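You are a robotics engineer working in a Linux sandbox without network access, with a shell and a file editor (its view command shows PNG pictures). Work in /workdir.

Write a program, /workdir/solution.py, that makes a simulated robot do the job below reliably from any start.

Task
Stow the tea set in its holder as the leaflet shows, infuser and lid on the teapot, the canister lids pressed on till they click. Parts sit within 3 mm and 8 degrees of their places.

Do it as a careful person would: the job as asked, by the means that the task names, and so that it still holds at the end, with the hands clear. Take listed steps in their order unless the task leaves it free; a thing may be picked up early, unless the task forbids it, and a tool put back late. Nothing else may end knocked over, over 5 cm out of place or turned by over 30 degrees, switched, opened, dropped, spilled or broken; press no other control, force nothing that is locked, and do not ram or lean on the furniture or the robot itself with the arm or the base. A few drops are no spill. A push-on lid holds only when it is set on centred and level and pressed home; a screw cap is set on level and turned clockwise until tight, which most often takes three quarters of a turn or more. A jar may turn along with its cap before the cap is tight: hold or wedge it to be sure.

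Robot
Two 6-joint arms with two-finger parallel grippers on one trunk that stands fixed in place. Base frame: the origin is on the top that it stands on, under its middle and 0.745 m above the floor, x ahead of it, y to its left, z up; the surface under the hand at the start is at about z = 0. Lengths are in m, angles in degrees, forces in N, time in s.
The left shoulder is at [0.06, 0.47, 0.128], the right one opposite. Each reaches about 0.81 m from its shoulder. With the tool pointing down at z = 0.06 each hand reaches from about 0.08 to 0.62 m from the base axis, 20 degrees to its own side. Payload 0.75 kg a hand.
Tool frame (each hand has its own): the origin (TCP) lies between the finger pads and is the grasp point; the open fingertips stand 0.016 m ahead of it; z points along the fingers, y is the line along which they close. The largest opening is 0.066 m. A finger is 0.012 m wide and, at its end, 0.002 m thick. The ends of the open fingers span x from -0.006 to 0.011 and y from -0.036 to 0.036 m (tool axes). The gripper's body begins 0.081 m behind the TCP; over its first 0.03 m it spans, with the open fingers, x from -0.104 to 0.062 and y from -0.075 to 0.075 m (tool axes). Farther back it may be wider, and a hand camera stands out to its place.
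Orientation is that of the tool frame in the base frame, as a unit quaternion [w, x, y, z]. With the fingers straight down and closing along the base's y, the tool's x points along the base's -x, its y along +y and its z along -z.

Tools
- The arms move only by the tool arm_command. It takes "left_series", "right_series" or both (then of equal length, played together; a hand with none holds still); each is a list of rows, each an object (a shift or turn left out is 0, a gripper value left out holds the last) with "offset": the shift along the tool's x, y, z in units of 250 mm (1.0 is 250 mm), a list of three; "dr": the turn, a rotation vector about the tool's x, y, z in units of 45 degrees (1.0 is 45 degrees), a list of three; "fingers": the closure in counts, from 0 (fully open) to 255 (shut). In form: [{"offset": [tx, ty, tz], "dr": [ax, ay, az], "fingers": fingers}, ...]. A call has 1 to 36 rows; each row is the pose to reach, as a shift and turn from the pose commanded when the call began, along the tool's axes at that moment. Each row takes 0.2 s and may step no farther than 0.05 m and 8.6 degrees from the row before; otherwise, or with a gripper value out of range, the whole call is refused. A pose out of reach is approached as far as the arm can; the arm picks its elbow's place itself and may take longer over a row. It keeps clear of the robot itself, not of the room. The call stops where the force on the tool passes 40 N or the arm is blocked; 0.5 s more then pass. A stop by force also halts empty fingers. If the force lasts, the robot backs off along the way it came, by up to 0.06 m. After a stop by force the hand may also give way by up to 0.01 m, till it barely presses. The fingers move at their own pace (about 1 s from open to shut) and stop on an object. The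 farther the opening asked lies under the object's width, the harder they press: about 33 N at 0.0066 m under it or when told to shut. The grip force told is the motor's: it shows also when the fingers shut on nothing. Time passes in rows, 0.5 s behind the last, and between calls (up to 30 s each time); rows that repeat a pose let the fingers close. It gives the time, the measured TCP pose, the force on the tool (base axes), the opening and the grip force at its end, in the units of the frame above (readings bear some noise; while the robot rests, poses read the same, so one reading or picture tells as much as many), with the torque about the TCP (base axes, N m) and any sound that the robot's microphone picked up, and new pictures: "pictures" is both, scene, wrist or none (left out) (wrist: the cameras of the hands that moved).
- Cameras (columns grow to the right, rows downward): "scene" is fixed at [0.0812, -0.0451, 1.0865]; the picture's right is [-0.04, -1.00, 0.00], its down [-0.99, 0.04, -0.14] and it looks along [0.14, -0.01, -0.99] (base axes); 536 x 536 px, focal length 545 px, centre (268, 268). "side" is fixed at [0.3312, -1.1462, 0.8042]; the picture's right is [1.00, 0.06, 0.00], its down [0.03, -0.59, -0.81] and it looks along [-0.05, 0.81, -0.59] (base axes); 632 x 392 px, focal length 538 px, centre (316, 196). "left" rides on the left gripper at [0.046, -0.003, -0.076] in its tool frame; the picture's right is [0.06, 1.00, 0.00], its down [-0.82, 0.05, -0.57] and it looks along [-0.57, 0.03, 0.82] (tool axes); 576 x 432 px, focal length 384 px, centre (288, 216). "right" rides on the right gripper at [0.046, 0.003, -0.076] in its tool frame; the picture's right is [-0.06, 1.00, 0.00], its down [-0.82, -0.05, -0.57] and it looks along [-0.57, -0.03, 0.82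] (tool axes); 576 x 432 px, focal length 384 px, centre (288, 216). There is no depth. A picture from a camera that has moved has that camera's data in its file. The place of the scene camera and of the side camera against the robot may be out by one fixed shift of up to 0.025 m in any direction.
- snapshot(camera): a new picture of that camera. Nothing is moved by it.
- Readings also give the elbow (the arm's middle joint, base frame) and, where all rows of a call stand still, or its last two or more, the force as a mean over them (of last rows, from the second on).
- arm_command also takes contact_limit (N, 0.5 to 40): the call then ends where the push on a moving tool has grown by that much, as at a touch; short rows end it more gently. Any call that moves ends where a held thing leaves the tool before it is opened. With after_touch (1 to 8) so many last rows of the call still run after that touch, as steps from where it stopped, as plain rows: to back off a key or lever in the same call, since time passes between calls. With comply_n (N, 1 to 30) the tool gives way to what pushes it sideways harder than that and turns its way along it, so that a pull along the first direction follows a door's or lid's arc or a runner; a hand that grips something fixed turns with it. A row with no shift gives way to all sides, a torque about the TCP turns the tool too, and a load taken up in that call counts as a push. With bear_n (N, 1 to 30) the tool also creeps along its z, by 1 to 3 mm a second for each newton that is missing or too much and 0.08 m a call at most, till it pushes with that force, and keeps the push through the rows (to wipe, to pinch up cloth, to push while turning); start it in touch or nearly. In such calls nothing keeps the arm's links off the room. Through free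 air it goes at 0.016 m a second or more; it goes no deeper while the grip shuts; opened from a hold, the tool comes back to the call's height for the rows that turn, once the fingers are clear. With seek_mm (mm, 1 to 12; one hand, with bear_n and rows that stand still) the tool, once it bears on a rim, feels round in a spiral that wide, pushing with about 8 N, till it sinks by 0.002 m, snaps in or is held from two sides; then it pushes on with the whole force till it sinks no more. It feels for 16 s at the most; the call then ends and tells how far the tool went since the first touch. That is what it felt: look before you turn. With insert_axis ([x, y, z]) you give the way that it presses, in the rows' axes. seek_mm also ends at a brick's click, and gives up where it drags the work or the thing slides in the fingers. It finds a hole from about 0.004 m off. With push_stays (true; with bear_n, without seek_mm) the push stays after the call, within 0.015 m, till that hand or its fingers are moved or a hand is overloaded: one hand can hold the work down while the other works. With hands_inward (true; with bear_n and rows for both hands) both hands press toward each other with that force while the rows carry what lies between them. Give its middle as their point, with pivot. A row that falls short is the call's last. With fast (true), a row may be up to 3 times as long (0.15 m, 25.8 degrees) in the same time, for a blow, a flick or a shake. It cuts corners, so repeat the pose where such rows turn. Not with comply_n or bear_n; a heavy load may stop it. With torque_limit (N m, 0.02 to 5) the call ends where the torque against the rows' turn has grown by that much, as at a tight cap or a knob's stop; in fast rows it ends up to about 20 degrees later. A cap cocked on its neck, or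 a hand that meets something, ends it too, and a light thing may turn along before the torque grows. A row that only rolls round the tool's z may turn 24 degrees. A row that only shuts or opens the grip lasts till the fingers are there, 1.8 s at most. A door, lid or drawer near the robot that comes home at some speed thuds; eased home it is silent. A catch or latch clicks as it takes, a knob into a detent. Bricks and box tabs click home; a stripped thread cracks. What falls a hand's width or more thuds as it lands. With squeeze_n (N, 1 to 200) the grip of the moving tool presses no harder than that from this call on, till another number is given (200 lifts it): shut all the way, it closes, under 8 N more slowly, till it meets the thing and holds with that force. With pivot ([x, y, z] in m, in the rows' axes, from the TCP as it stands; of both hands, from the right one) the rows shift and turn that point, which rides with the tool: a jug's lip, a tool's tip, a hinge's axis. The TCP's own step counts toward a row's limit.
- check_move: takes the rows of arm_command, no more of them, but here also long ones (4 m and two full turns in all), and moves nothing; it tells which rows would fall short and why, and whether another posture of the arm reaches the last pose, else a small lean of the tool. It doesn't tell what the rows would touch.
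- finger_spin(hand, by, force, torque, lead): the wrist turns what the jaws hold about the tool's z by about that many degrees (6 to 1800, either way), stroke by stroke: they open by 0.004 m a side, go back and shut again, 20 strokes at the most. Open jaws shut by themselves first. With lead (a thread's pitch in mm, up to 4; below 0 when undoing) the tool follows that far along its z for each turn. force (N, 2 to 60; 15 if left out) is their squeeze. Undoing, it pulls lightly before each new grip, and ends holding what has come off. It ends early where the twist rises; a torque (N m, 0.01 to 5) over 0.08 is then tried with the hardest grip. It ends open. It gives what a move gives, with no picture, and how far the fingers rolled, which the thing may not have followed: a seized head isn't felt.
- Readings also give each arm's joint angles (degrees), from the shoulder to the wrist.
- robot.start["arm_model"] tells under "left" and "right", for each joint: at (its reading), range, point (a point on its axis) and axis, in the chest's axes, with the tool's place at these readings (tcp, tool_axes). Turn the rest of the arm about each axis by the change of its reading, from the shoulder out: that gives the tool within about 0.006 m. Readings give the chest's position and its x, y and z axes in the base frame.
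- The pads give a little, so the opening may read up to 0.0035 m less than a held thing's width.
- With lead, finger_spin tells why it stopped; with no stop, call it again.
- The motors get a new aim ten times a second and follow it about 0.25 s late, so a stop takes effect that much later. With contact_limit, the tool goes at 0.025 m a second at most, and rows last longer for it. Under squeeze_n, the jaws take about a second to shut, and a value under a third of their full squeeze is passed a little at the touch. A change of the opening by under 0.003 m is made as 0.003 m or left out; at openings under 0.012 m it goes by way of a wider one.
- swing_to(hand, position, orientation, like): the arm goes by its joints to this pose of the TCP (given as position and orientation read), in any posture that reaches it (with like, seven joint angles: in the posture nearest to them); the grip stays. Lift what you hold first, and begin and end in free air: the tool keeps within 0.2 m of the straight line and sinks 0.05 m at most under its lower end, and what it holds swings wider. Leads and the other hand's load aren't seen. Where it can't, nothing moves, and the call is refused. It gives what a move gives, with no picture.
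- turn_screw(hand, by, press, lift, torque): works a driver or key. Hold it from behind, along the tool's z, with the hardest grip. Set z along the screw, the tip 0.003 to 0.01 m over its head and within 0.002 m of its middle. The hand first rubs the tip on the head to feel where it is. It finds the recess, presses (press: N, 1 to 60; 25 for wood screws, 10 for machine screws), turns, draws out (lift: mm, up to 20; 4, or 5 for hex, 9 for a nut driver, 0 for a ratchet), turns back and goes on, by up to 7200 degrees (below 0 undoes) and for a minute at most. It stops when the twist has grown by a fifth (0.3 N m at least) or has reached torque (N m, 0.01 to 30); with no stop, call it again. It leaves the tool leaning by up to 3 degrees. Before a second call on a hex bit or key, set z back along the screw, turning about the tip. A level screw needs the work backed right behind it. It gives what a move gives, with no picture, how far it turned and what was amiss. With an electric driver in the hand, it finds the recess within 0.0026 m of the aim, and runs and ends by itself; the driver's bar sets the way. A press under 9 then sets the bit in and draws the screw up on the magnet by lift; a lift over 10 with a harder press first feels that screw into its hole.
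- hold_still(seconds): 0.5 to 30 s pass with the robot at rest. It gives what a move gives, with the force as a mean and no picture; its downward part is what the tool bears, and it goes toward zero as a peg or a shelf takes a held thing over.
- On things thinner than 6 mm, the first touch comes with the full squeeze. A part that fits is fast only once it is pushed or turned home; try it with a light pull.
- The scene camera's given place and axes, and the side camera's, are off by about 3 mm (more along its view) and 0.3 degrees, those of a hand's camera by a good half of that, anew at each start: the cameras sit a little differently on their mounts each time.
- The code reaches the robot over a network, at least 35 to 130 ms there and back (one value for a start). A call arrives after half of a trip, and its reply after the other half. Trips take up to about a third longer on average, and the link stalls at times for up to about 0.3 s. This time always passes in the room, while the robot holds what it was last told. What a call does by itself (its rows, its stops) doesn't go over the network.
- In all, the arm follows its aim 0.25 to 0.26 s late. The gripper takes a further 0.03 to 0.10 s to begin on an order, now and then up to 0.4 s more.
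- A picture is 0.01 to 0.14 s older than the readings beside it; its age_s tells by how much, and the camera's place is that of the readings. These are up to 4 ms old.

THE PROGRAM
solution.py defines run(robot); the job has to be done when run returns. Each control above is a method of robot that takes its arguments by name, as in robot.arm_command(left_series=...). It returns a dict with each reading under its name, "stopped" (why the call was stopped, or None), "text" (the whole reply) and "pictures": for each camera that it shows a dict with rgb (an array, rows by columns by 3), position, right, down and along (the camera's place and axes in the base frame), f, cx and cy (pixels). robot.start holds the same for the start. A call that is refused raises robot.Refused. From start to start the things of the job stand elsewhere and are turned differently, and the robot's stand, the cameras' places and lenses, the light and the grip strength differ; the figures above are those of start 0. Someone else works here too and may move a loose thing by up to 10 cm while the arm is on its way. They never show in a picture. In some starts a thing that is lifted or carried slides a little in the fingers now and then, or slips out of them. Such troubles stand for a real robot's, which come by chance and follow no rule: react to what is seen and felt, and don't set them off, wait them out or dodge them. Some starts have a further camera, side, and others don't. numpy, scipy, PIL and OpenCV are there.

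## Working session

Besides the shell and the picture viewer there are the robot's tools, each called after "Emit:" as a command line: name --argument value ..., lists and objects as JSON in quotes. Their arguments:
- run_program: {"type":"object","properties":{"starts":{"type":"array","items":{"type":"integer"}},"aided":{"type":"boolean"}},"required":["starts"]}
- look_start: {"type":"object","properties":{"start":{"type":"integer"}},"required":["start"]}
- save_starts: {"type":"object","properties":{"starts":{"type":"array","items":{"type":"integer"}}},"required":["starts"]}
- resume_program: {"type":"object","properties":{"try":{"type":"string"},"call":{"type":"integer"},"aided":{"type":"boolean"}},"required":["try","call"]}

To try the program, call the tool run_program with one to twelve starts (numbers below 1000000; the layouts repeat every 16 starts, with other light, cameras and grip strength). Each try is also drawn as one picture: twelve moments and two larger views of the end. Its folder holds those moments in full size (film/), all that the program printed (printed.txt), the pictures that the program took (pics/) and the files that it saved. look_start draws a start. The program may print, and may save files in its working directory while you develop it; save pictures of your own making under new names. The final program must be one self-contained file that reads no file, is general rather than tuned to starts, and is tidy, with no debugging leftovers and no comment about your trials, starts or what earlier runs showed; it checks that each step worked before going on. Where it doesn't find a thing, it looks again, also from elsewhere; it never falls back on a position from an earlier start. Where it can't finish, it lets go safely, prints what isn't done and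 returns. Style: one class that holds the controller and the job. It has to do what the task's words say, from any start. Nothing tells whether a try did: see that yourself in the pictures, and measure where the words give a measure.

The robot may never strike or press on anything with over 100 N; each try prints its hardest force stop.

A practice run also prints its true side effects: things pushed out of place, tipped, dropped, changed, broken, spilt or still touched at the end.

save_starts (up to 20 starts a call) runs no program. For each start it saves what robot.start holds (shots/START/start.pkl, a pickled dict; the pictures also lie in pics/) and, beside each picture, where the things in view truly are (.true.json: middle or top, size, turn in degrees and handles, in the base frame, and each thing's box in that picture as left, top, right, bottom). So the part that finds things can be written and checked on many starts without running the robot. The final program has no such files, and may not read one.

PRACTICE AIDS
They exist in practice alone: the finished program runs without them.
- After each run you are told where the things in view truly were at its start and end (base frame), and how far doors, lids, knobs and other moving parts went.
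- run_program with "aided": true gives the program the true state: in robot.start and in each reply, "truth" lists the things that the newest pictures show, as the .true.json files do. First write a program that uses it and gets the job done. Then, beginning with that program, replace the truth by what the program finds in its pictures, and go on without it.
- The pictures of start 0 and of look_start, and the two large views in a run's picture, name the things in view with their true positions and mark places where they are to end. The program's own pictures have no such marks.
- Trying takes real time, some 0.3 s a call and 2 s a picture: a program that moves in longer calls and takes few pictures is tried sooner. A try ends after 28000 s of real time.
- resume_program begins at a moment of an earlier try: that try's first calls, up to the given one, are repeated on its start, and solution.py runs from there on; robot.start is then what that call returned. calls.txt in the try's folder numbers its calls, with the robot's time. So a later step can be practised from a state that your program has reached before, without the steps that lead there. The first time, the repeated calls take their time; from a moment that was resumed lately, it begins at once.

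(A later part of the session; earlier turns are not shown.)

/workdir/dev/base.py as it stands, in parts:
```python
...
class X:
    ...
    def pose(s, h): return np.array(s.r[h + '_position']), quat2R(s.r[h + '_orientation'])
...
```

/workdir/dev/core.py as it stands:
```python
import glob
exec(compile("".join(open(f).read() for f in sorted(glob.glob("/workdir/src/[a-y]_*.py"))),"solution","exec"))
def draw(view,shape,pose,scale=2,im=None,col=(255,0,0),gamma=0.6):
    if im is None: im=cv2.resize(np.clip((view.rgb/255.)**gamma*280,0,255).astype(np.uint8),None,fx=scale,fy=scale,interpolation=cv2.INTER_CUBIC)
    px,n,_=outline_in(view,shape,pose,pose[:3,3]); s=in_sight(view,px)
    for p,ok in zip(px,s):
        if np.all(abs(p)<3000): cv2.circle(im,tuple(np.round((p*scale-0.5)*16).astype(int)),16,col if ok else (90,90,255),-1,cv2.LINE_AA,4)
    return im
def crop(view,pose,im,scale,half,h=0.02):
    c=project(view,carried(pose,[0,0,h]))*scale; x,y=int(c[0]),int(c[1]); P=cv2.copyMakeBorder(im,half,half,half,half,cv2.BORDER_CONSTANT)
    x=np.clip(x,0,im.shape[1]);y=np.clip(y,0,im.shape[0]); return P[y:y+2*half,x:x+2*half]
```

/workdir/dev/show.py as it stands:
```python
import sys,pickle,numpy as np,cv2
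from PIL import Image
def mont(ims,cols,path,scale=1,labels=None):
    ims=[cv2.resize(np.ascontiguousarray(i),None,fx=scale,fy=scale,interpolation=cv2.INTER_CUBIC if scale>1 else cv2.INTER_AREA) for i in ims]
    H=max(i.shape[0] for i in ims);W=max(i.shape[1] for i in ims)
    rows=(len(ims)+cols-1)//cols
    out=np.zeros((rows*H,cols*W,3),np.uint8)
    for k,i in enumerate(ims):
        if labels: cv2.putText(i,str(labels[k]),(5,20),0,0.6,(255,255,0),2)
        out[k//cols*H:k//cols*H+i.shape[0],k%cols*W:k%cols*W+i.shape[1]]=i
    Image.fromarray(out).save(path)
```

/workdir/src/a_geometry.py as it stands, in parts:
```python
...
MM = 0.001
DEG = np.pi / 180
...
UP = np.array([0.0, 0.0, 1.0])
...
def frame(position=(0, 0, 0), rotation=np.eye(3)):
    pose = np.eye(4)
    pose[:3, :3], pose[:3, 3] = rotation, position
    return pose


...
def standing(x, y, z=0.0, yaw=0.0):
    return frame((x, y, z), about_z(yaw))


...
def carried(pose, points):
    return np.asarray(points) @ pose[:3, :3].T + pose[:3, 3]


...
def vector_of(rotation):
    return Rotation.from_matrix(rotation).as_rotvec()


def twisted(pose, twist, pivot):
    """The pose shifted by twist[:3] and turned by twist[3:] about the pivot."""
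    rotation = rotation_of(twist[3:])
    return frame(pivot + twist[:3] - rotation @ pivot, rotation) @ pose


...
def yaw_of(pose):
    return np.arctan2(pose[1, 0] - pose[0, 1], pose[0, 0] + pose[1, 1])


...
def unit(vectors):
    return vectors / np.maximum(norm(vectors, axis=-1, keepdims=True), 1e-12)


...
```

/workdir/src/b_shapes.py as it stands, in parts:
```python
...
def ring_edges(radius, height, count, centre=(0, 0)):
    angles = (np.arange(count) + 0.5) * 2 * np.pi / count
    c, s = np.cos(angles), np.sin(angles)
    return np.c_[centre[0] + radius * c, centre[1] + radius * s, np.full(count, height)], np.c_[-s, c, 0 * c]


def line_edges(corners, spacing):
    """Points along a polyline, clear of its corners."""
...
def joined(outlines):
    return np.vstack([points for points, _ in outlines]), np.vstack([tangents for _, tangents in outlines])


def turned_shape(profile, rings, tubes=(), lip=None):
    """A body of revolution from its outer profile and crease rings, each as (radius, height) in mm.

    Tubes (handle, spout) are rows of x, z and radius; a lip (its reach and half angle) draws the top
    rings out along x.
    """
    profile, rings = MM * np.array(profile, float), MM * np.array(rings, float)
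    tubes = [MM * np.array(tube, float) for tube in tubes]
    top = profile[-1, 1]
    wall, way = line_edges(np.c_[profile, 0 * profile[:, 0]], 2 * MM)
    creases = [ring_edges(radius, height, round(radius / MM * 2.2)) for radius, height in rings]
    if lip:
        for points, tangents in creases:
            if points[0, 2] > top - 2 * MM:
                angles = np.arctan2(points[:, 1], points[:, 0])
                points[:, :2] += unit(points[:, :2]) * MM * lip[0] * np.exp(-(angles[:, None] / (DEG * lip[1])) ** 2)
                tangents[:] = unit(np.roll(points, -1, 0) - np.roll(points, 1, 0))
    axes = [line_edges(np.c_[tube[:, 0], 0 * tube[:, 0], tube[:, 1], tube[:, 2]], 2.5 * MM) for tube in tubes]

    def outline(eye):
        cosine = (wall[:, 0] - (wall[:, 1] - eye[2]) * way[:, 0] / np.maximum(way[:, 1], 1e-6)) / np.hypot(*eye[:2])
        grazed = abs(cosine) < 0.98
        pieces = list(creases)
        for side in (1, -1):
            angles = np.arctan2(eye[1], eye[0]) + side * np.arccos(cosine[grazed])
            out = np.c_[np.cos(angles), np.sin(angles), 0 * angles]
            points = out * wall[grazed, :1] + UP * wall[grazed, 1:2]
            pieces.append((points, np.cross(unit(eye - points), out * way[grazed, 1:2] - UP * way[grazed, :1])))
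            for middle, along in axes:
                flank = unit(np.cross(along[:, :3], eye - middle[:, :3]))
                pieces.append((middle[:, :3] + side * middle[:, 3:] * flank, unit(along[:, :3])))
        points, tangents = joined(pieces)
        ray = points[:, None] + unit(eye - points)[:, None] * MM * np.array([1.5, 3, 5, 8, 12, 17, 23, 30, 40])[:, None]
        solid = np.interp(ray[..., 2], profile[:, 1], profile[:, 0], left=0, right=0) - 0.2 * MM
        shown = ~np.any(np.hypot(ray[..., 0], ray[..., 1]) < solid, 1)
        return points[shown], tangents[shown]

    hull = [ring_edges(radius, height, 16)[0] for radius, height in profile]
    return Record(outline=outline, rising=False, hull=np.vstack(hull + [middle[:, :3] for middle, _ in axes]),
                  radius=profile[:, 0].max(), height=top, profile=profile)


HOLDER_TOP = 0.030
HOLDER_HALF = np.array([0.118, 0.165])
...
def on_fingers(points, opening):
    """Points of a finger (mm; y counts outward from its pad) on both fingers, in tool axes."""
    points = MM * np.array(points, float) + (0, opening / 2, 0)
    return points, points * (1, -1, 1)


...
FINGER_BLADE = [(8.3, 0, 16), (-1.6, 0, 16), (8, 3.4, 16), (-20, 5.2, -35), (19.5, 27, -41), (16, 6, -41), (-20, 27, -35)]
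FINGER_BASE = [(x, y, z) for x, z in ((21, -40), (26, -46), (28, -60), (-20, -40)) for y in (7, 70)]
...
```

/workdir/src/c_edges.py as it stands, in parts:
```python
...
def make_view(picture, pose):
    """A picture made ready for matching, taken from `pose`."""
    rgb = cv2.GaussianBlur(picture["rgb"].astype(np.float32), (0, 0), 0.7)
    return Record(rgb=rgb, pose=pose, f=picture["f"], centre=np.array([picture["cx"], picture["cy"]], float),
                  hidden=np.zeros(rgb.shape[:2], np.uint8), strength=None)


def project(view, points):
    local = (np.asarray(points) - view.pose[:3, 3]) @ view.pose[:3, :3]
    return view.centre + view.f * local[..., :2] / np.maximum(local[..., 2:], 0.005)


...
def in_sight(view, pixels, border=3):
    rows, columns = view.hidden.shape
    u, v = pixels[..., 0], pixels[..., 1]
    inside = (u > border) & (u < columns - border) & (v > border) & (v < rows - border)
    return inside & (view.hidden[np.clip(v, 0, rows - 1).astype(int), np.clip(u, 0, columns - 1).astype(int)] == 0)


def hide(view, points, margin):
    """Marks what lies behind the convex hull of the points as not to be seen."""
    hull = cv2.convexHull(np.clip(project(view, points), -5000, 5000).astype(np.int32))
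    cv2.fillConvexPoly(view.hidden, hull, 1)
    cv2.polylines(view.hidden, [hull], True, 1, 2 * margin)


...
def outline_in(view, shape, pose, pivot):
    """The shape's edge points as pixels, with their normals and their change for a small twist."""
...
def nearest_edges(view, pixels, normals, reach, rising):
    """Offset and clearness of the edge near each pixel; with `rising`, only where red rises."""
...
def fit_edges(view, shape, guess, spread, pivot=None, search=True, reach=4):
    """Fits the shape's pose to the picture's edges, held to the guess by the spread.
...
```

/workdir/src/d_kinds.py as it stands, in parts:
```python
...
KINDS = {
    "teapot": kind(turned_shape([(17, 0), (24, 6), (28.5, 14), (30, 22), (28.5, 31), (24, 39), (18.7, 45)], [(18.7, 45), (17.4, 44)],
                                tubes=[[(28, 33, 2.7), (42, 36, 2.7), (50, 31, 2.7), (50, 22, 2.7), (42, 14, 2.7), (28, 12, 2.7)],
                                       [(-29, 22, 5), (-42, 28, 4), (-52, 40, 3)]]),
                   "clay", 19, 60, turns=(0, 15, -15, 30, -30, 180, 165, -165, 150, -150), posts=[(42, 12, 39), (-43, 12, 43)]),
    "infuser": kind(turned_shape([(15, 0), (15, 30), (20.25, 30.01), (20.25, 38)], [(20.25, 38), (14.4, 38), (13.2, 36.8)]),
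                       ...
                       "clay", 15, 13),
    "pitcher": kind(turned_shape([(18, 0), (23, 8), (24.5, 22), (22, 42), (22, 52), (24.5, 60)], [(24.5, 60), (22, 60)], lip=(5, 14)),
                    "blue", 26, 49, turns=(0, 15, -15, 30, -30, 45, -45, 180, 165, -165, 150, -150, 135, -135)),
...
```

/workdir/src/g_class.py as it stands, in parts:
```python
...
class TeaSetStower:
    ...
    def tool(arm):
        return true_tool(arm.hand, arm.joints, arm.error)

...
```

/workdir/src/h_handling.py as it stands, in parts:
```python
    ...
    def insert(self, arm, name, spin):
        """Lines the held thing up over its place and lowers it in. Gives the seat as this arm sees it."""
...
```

View /workdir/v/a.png

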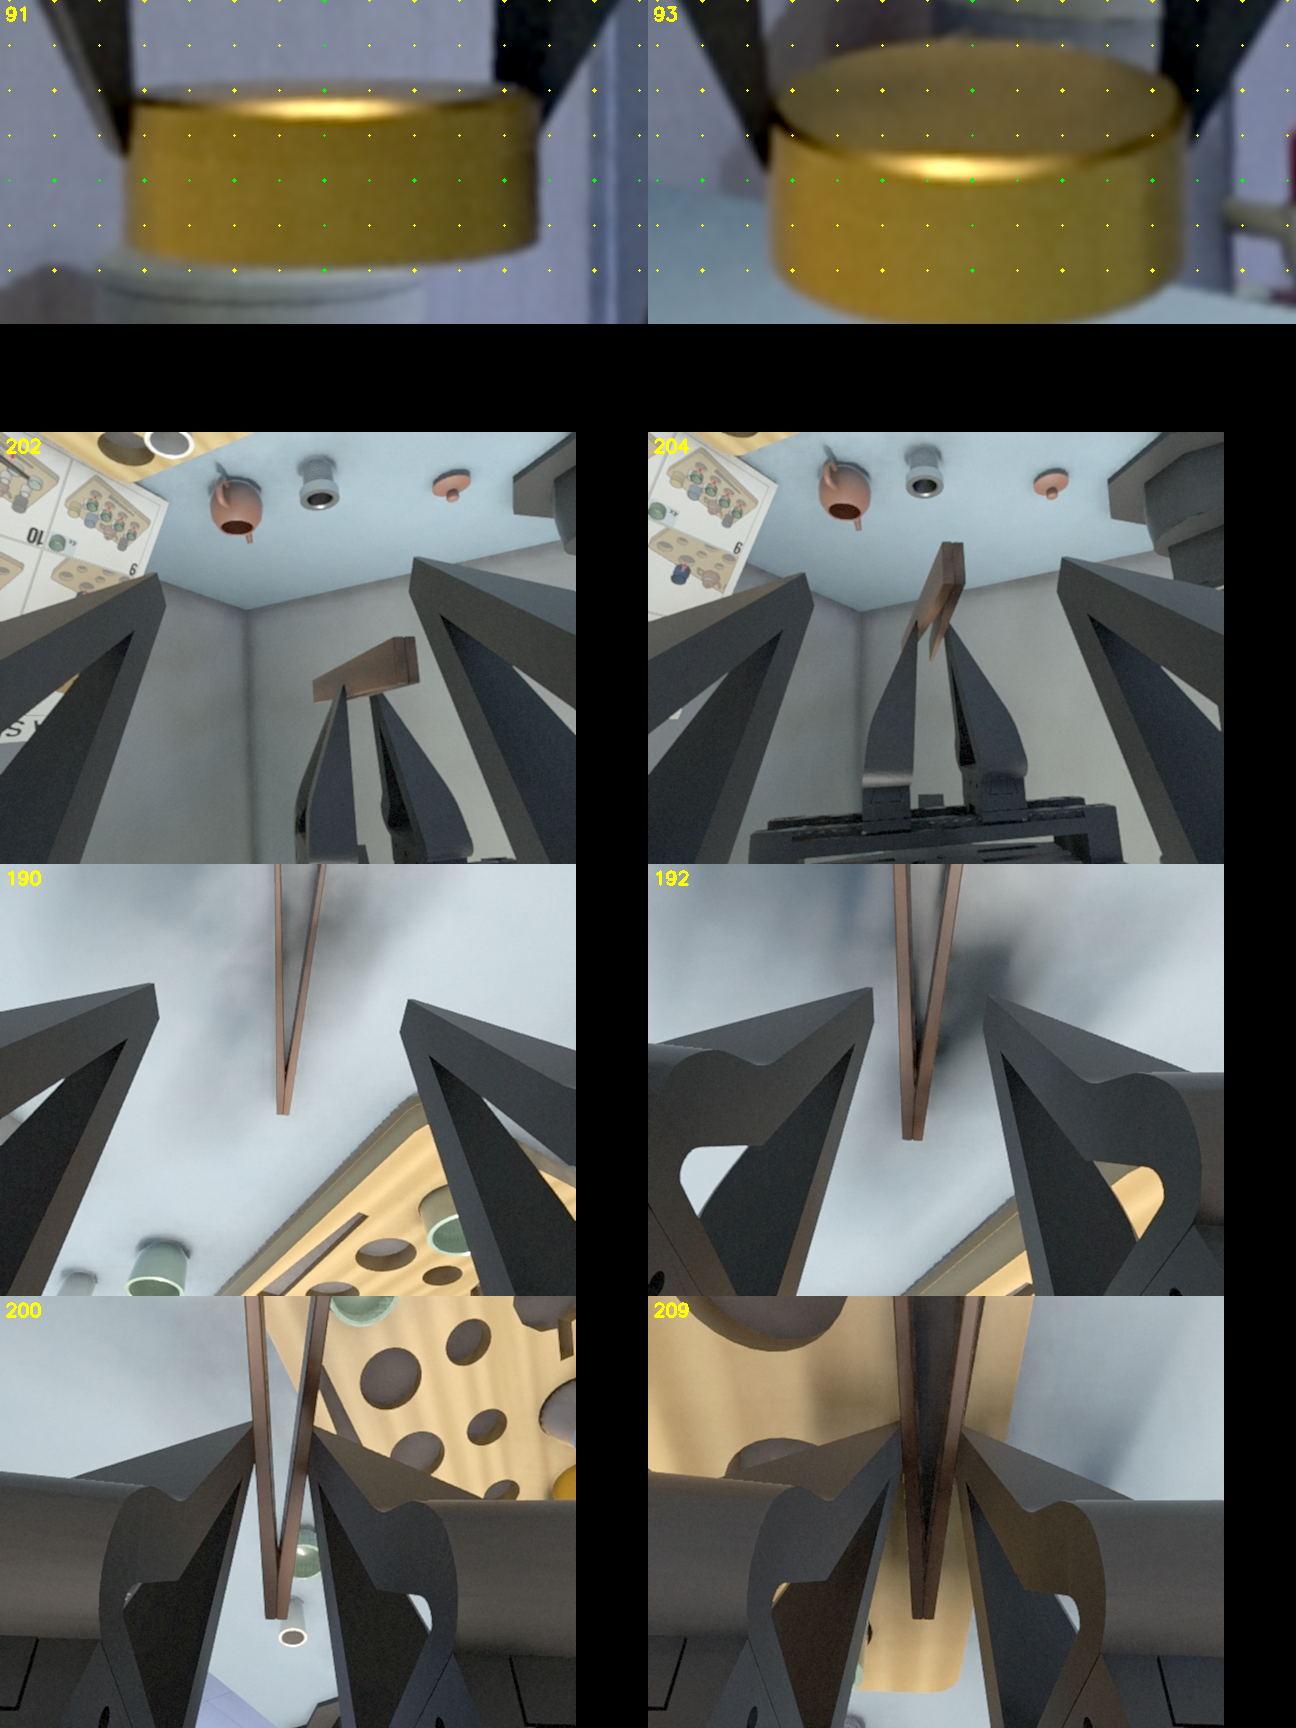

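```bash
cd /workdir/dev; cat > data.py <<'E'
from refine import *
from show import mont
import glob
_c={}
def load(run):
    if run not in _c:
        d=glob.glob(f'/workdir/runs/{run:03d}_*')[0] if isinstance(run,int) else run
        _c[run]=(pickle.load(open(d+'/views.pkl','rb')),pickle.load(open(d+'/log.pkl','rb'))[0][2])
    return _c[run]
def view(run,n,mask=True):
    V,st=load(run); d=V[n]; p=st['pictures'][d['hand']]
    v=make_view(dict(rgb=d['rgb'],f=p['f'],cx=p['cx'],cy=p['cy']),d['pose']); v.tool=d['tool']; v.d=d; v.width=d['width']
    if mask:
        for part in (FINGER_BLADE,FINGER_BASE):
            for pts in on_fingers(part,d['width']): hide(v,carried(v.tool,pts),4)
    return v
def rect(v,P,xr=(-36,36),zr=(-6,66),res=10,axis=None):
    eye=carried(inv(P),v.pose[:3,3]); d=unit(eye[:2]); side=np.array([-d[1],d[0],0]) if axis is None else np.array(axis,float)
    xs=np.arange(xr[0],xr[1],1/res)+0.5/res; zs=np.arange(zr[1],zr[0],-1/res)-0.5/res
    pts=(xs[None,:,None]*side+zs[:,None,None]*UP)*MM
    uv=project(v,carried(P,pts)); im=cv2.remap(v.rgb,(uv-0.5).astype(np.float32),None,cv2.INTER_CUBIC)
    lo,hi=np.percentile(im,[1,99.8]); im=np.clip((im-lo)/(hi-lo),0,1)**0.7*255; im=im.astype(np.uint8).copy()
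    for x in range(-100,101,5):
        for z in range(-10,71,5):
            p=(int((x-xr[0])*res),int((zr[1]-z)*res)); cv2.circle(im,p,2 if x%10==0 and z%10==0 else 1,(255,255,0) if x and z else (0,255,0),-1)
    return im
E
cat > t6.py <<'E'
from data import *
c=[]
for run in (14,15,9):
    V,_=load(run)
    for n,d in V.items():
        for k,P,pl in d['things']:
            if k=='teapot' and not d['held']=='teapot':
                v=view(run,n); e=carried(inv(P),v.pose[:3,3]); px=project(v,carried(P,[[-0.055,0,0.03],[0.055,0,0.03],[0,0,0.02]]))
                if in_sight(v,px).all(): c.append((abs(e[1])/norm(e)/norm(e),run,n,P,e))
c.sort(key=lambda t:-t[0])
for t in c[:8]: print(t[1],t[2],t[4]*1e3)
ims=[rect(view(t[1],t[2]),t[3],(-62,62),(-6,56),6,(1,0,0)) for t in c[:4]]
for run,n in ((14,46),(14,48)):
    v=view(run,n); ims.append(rect(v,v.d['shown'][1],(-62,62),(-6,56),6,(1,0,0)))
mont(ims,2,'../v/a.png')
E
python t6.py
```

```text
9 52 [-181.46   54.03   25.27]
14 60 [-57.66 -32.11 200.85]
14 37 [-60.73 -35.27 210.16]
15 146 [ 375.34 -144.92  249.63]
15 204 [ 369.76 -148.27  295.94]
15 148 [ 371.08 -142.7   288.75]
15 174 [ 375.15 -130.22  251.94]
15 202 [ 376.36 -128.1   252.87]
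```

View /workdir/v/a.png

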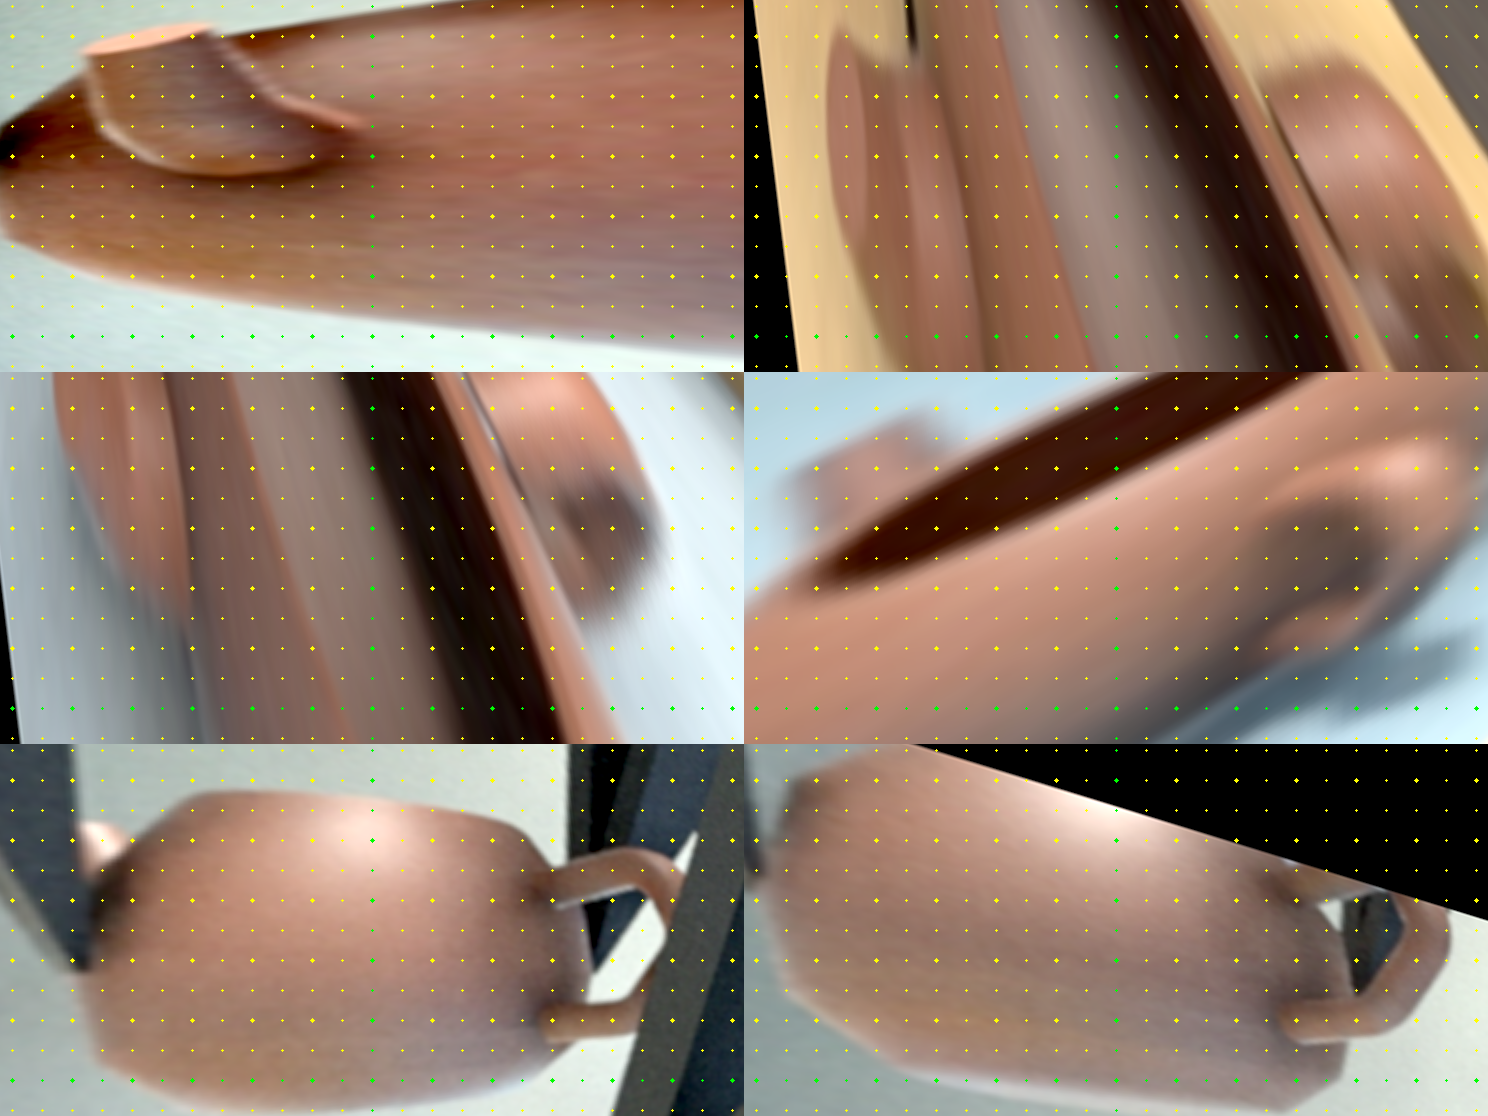

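```bash
cd /workdir/dev; cat > fitshape.py <<'E'
from data import *
from scipy.spatial import cKDTree
import sys
def gather(kind,runs):
    """(view,pose guess,group,prior)"""
    out=[]
    for run in runs:
        V,_=load(run); ns=sorted(V)
        for n in ns:
            d=V[n]
            if 'shown' in d:
                if d['shown'][0]!=kind: continue
                v=view(run,n); P=d['shown'][1]; T=d['shown'][2]
                hd=V[max(m for m in ns if m<n and V[m]['held'])]
                for pts in on_fingers(FINGER_BLADE,hd['width']): hide(v,carried(T,pts),2)
                out.append((v,P,(run,n),'side'))
            elif d['held']==kind: v=view(run,n); out.append((v,v.tool@d['grip'],(run,n),'held'))
            elif not d['held']:
                for k,P,pl in d['things']:
                    if k==kind and not pl:
                        v=view(run,n); px=project(v,carried(P,[[0,0,0.0],[0,0,KINDS[k].shape.height]]))
                        if in_sight(v,px,25).all() and norm(P[:3,3]-v.pose[:3,3])<0.30: out.append((v,standing(*P[:2,3],0,yaw_of(P)),(run,n),'table'))
    return out
def fit(make,x0,sig,data,shift=0,turns=False,reaches=(7,6,5,4,3,3,2,2,2)):
    x=np.array(x0,float); x0=x.copy(); sig=np.array(sig,float); m=len(x)
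    prior={'side':(3,3,3,1.5,1.5,2),'held':(2,2,2,2,2,2),'table':(3,3,0.5,0.2,0.2,3)}
    P=[];G=[]
    sh=make(x)
    for v,p,g,t in data:
        p=p if t=='table' else p@frame((0,0,shift*MM))
        s=prior[t] if turns else prior[t][:5]+(0,)
        f=fit_edges(v,sh,p,s,reach=5); P.append(p); G.append(f)
    keep=[i for i,f in enumerate(G) if f.support>0.2 and f.seen>25]
    data=[data[i] for i in keep]; P=[P[i] for i in keep]
    S=np.array([np.maximum(np.r_[np.array(prior[t][:3])*MM,np.array(prior[t][3:])*DEG*(1,1,turns)],1e-7) for *_,t in data])
    tw=np.array([np.r_[(inv(p)@G[i].pose)[:3,3],vector_of((inv(p)@G[i].pose)[:3,:3])] for i,p in zip(keep,P)])
    for reach in reaches:
        sh=make(x); alt=[make(x+0.02*np.eye(m)[j]) for j in range(m)]
        A=[];b=[];w=[];idx=[]
        for k,(v,_,g,t) in enumerate(data):
            vv=Record(**{**vars(v),'pose':inv(P[k])@v.pose}); T=twisted(np.eye(4),tw[k],np.zeros(3))
            px,n,ch=outline_in(vv,sh,T,tw[k][:3]); s=in_sight(vv,px); px,n,ch=px[s],n[s],ch[s]
            off,cl=nearest_edges(vv,px,n,reach,False)
            J=np.zeros((len(px),m+6*len(data)))
            for j in range(m):
                q,qn,_=outline_in(vv,alt[j],T,tw[k][:3]); dist,i=cKDTree(np.c_[q,qn]).query(np.c_[px,n]); dd=((q[i]-px)*n).sum(1)/0.02
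                J[:,j]=np.where(abs(dd)<15,dd,0)*sig[j]
            J[:,m+6*k:m+6*k+6]=np.einsum('nk,nkj->nj',n,ch)*S[k]
            A.append(J);b.append(off);w.append(cl);idx+= [k]*len(px)
        A=np.vstack(A);b=np.concatenate(b);w=np.concatenate(w);idx=np.array(idx); st=np.zeros(A.shape[1]); cur=np.r_[(x-x0)/sig,(tw/S).ravel()]
        for sc in (.6,.4,.3):
            W=w/(1+((b-A@st)/(sc*reach))**2)**2
            st=np.linalg.solve((A.T*W)@A*0.5+np.eye(len(st)),0.5*(A.T*W)@b-cur)
        x=x+st[:m]*sig; tw=tw+st[m:].reshape(-1,6)*S
    r=b-A@st
    print('x',np.round(x,2).tolist())
    for t in ('side','held','table'):
        ks=[k for k,d in enumerate(data) if d[3]==t]
        print(t,'support',np.array([np.mean((w*(abs(r)<1))[idx==k]) for k in ks]), 'dz',np.array([tw[k][2]*1e3 for k in ks]).round(1))
    sh=make(x); ims=[]; lab=[]
    order=[k for t,c in (('side',2),('held',2),('table',4)) for k in sorted([k for k,d in enumerate(data) if d[3]==t],key=lambda k:norm(P[k][:3,3]-data[k][0].pose[:3,3]))[:c]]
    for k in order:
        v=data[k][0]; p=P[k]@twisted(np.eye(4),tw[k],np.zeros(3)); ext=max(np.ptp(sh.hull,axis=0))*0.72*v.f/norm(carried(p,[0,0,sh.height/2])-v.pose[:3,3]); sc=190/ext
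        ims.append(crop(v,p,draw(v,sh,p,scale=sc,gamma=0.55),sc,190,sh.height/2)); lab.append(data[k][2])
    return x,ims,lab
MODELS={
'teapot':(lambda x:turned_shape([(x[0],0),(x[1],x[2]),(x[3],x[4]),(x[5],x[6]),(x[7],45)],[(x[7],45),(x[8],x[9])],tubes=[[(28,x[10],x[18]),(x[11],x[12],x[18]),(x[13],x[14],x[18]),(x[15],x[16],x[18]),(28,x[17],x[18])],[(-28,x[19],x[20]),(x[21],x[22],x[23]),(x[24],x[25],x[26])]]),
   [20.5,28.3,7.5,30,21.5,27.5,36,19,17.4,44,33,44,37,52,25,43,11,10,3,24,5.5,-42,31,4.5,-50,42,3],[1]*10+[2]*17,-1.5,True,(14,9,15)),
'infuser':(lambda x:turned_shape([(x[0],0),(x[1],x[2]),(x[1],x[3]),(x[4],x[3]+0.01),(x[4],38)],[(x[4],38),(x[5],38),(x[6],x[7])]),[14,16.2,2.5,28,20.3,14.4,13.2,36.8],[1]*8,0,False,(14,9,15)),
'teapot lid':(lambda x:turned_shape([(x[0],0),(x[1],1.5),(x[1],x[2]),(x[3],x[2]+0.01),(x[3],x[4]),(x[5],x[6]),(x[7],x[8]),(x[7],x[9]),(x[10],26)],[(x[3],x[4])]),[10.8,12,6,20.4,8.3,5,14,6.5,17,24.5,4],[1]*11,-1,False,(14,15)),
'pitcher':(lambda x:turned_shape([(x[0],0),(x[1],x[2]),(x[3],x[4]),(x[5],x[6]),(x[7],60)],[(x[7],60),(x[8],60)],lip=(x[9],14)),[18,24,6,24.5,26,21.5,48,22.5,20,0],[1]*9+[3],4,True,(15,14)),
'gold canister':(lambda x:turned_shape([(x[0],0),(x[1],1.2),(x[1],x[2]),(x[3],x[2]+0.01),(x[3],60)],[(x[3],60),(x[4],60),(x[1],x[2])]),[20.2,21.2,50,19.3,18.3],[1]*5,1,False,(15,)),
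'gold lid':(lambda x:turned_shape([(x[0],0),(x[0],x[1]-1),(x[2],x[1])],[(x[2],x[1]),(x[0],0)]),[23,16,22.2],[1]*3,-7.5,False,(15,)),
'aroma cup':(lambda x:turned_shape([(x[0],0),(x[1],x[2]),(x[3],x[4]),(x[5],50)],[(x[5],50),(x[6],50)]),[12,15.6,5,16.4,30,16.4,13.2],[1]*7,-2,False,(15,)),
'tasting cup':(lambda x:turned_shape([(x[0],0),(x[1],x[2]),(x[3],x[4]),(x[5],36)],[(x[5],36),(x[6],36)]),[15,22.7,8,24,22,24.4,21.3],[1]*7,-1,False,(15,)),
}
if __name__=='__main__':
    I=[];L=[]
    for k in sys.argv[1:]:
        make,x0,sig,shift,turns,runs=MODELS[k]; print('==',k)
        x,ims,lab=fit(make,x0,sig,gather(k,runs),shift,turns)
        pad=(-len(ims))%4; I+=ims+[ims[0]*0]*pad; L+=lab+['']*pad
    mont(I,4,'../v/a.png',1,L)
E
time python fitshape.py teapot pitcher
```

```text
== teapot
x [20.29, 27.6, 7.46, 29.69, 21.49, 27.62, 35.71, 17.84, 17.82, 45.01, 32.65, 46.57, 37.98, 52.05, 25.85, 43.01, 12.77, 10.52, 3.17, 25.44, 5.69, -39.63, 30.83, 4.83, -47.55, 43.52, 3.31]
side support [0.72 0.75 0.65 0.8 ] dz [ 0.2 -0.2  4.5  3. ]
held support [0.8  0.42 0.46 0.94 0.86 0.88] dz [0.  1.8 1.6 3.1 3.1 2.8]
table support [0.77 0.84 0.85 0.88 0.94 0.84 0.76] dz [-0.2 -0.   0.2  0.1 -0.  -0.3 -0.4]
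== pitcher
x [17.98, 24.54, 6.45, 24.79, 26.0, 21.85, 48.01, 23.35, 20.23, 1.54]
side support [0.93 0.73] dz [-0.2 -0.1]
held support [0.49 0.42 0.43] dz [ 0.8 -1.1  0.5]
table support [0.63 0.57 0.56 0.64 0.6  0.62] dz [-0.   0.1  0.2 -0.  -0.1  0.1]
real	0m7.868s
user	0m10.706s
sys	0m0.617s
```

View /workdir/v/a.png

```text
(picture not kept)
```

```bash
cd /workdir; python - <<'E'
p='src/b_shapes.py'; s=open(p).read()
old=s[s.index("def turned_shape"):s.index("HOLDER_TOP = ")]
new='''def turned_shape(profile, rings, tubes=(), lip=None):
    """A body of revolution from its outer profile and the rings that always show, as (radius, height) in mm.

    Tubes (handle, spout) are rows of x, z and radius. A lip moves the rings outward and up by so many
    mm at so many degrees from x.
    """
    def ring(radius, height):
        return ring_edges(radius, height, round(radius / MM * 2.2))

    profile, creases = MM * np.array(profile, float), [ring(*row) for row in MM * np.array(rings, float)]
    wall, way = line_edges(np.c_[profile, 0 * profile[:, 0]], 3 * MM)
    slopes = unit(np.diff(np.vstack([(0, 0), profile]), axis=0))
    bends = [(ring(*corner), below, above) for corner, below, above in zip(profile, slopes, slopes[1:])
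             if below[0] * above[1] - below[1] * above[0] > 0.01 and corner[1] not in MM * np.array(rings)[:, 1]]
    for points, tangents in creases if lip else ():
        angles, (marks, outward, upward) = abs(np.arctan2(points[:, 1], points[:, 0])) / DEG, lip
        points[:, :2] += MM * unit(points[:, :2]) * np.interp(angles, marks, outward)[:, None]
        points[:, 2] += MM * np.interp(angles, marks, upward)
        tangents[:] = unit(np.roll(points, -1, 0) - np.roll(points, 1, 0))
    axes = [line_edges(MM * np.insert(np.array(tube, float), 1, 0, 1), 3 * MM) for tube in tubes]

    def outline(eye):
        pieces = list(creases)
        for (points, tangents), *sides in bends:
            out = np.c_[unit(points[:, :2]), 0 * points[:, 2]]
            below, above = (((eye - points) * (out * slope[1] - UP * slope[0])).sum(1) > 0 for slope in sides)
            pieces.append((points[below != above], tangents[below != above]))
        cosine = (wall[:, 0] - (wall[:, 1] - eye[2]) * way[:, 0] / np.maximum(way[:, 1], 1e-6)) / np.hypot(*eye[:2])
        grazed = (abs(cosine) < 0.98) & (np.arange(len(wall)) % (1 + int(2 * abs(unit(eye)[2]) ** 4)) == 0)
        for side in (1, -1):
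            angles = np.arctan2(eye[1], eye[0]) + side * np.arccos(cosine[grazed])
            out = np.c_[np.cos(angles), np.sin(angles), 0 * angles]
            points = out * wall[grazed, :1] + UP * wall[grazed, 1:2]
            pieces.append((points, np.cross(unit(eye - points), out * way[grazed, 1:2] - UP * way[grazed, :1])))
            for middle, along in axes:
                flank = unit(np.cross(along[:, :3], eye - middle[:, :3]))
                pieces.append((middle[:, :3] + side * middle[:, 3:] * flank, unit(along[:, :3])))
        points, tangents = joined(pieces)
        ray = points[:, None] + unit(eye - points)[:, None] * MM * np.array([1.5, 3, 5, 8, 12, 17, 23, 30, 40])[:, None]
        solid = np.interp(ray[..., 2], profile[:, 1], profile[:, 0], left=0, right=0) - 0.2 * MM
        shown = ~np.any(np.hypot(ray[..., 0], ray[..., 1]) < solid, 1)
        shown[:len(creases[0][0])] |= bool(lip) and eye[2] > profile[-1, 1]
        return points[shown], tangents[shown]

    hull = [ring_edges(radius, height, 16)[0] for radius, height in profile]
    return Record(outline=outline, rising=False, hull=np.vstack(hull + [middle[:, :3] for middle, _ in axes]),
                  radius=profile[:, 0].max(), height=profile[-1, 1], profile=profile)


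'''
s=s.replace(old,new)
s=s.replace("        shown[:len(creases[0][0])] |= bool(lip) and eye[2] > profile[-1, 1]\n","        shown[:sum(len(points) for points, _ in creases)] |= bool(lip)\n")
open(p,'w').write(s)
p='src/d_kinds.py'; s=open(p).read()
s=s.replace("lip=(5, 14)","lip=((0, 90), (0, 0), (0, 0))")
open(p,'w').write(s)
p='dev/fitshape.py'; s=open(p).read()
s=s.replace("lip=(x[9],14)),[18,24,6,24.5,26,21.5,48,22.5,20,0],[1]*9+[3]","lip=((0,12,25,40,60,90),list(x[9:14])+[0],(x[14],x[15],0,0,0,0))),[18,24.5,6.4,24.7,26,21.8,48,23.1,20.3,1.5,0,-1,-1,-0.5,0,0],[1]*9+[1.5]*5+[0.5]*2")
s=s.replace("[(x[7],45),(x[8],x[9])],tubes","[(x[8],x[9])],tubes").replace("[20.5,28.3,7.5,30,21.5,27.5,36,19,17.4,44,33,44,37,52,25,43,11,10,3,24,5.5,-42,31,4.5,-50,42,3]","[20.3,27.8,7.5,30,21.5,27.6,35.7,19.2,17.5,45,32.7,46,38,52,25.8,43,12.5,10.5,3.1,25.4,5.7,-40,31,4.8,-48,43,3.3]")
open(p,'w').write(s)
E
cd dev; python fitshape.py teapot pitcher
```

```text
== teapot
x [19.94, 27.78, 7.94, 29.65, 20.59, 27.71, 34.57, 19.99, 17.76, 45.31, 33.87, 46.62, 39.01, 52.34, 26.45, 43.12, 13.24, 10.71, 3.13, 26.0, 5.73, -39.1, 30.62, 4.88, -47.3, 43.45, 3.38]
side support [0.54 0.55 0.62 0.68] dz [-0.7 -0.1  3.6  3. ]
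held support [0.82 0.78 0.81 0.89 0.7  0.73] dz [ 0.1 -1.  -1.1  3.   3.1  2.9]
table support [0.77 0.75 0.75 0.75 0.74 0.91 0.82] dz [ 0.1  0.1  0.  -0.1  0.  -0.2 -0.1]
== pitcher
x [17.98, 24.45, 7.02, 24.75, 26.01, 21.57, 47.89, 23.37, 20.29, 0.96, 0.67, -1.03, -1.66, -0.09, 0.03, 0.04]
side support [0.42 0.47] dz [-0.3 -0.1]
held support [0.51 0.53 0.54] dz [ 1.5 -0.8  0.5]
table support [0.77 0.6  0.62 0.75 0.61 0.59] dz [-0.   0.1  0.1 -0.1 -0.1  0.1]
```

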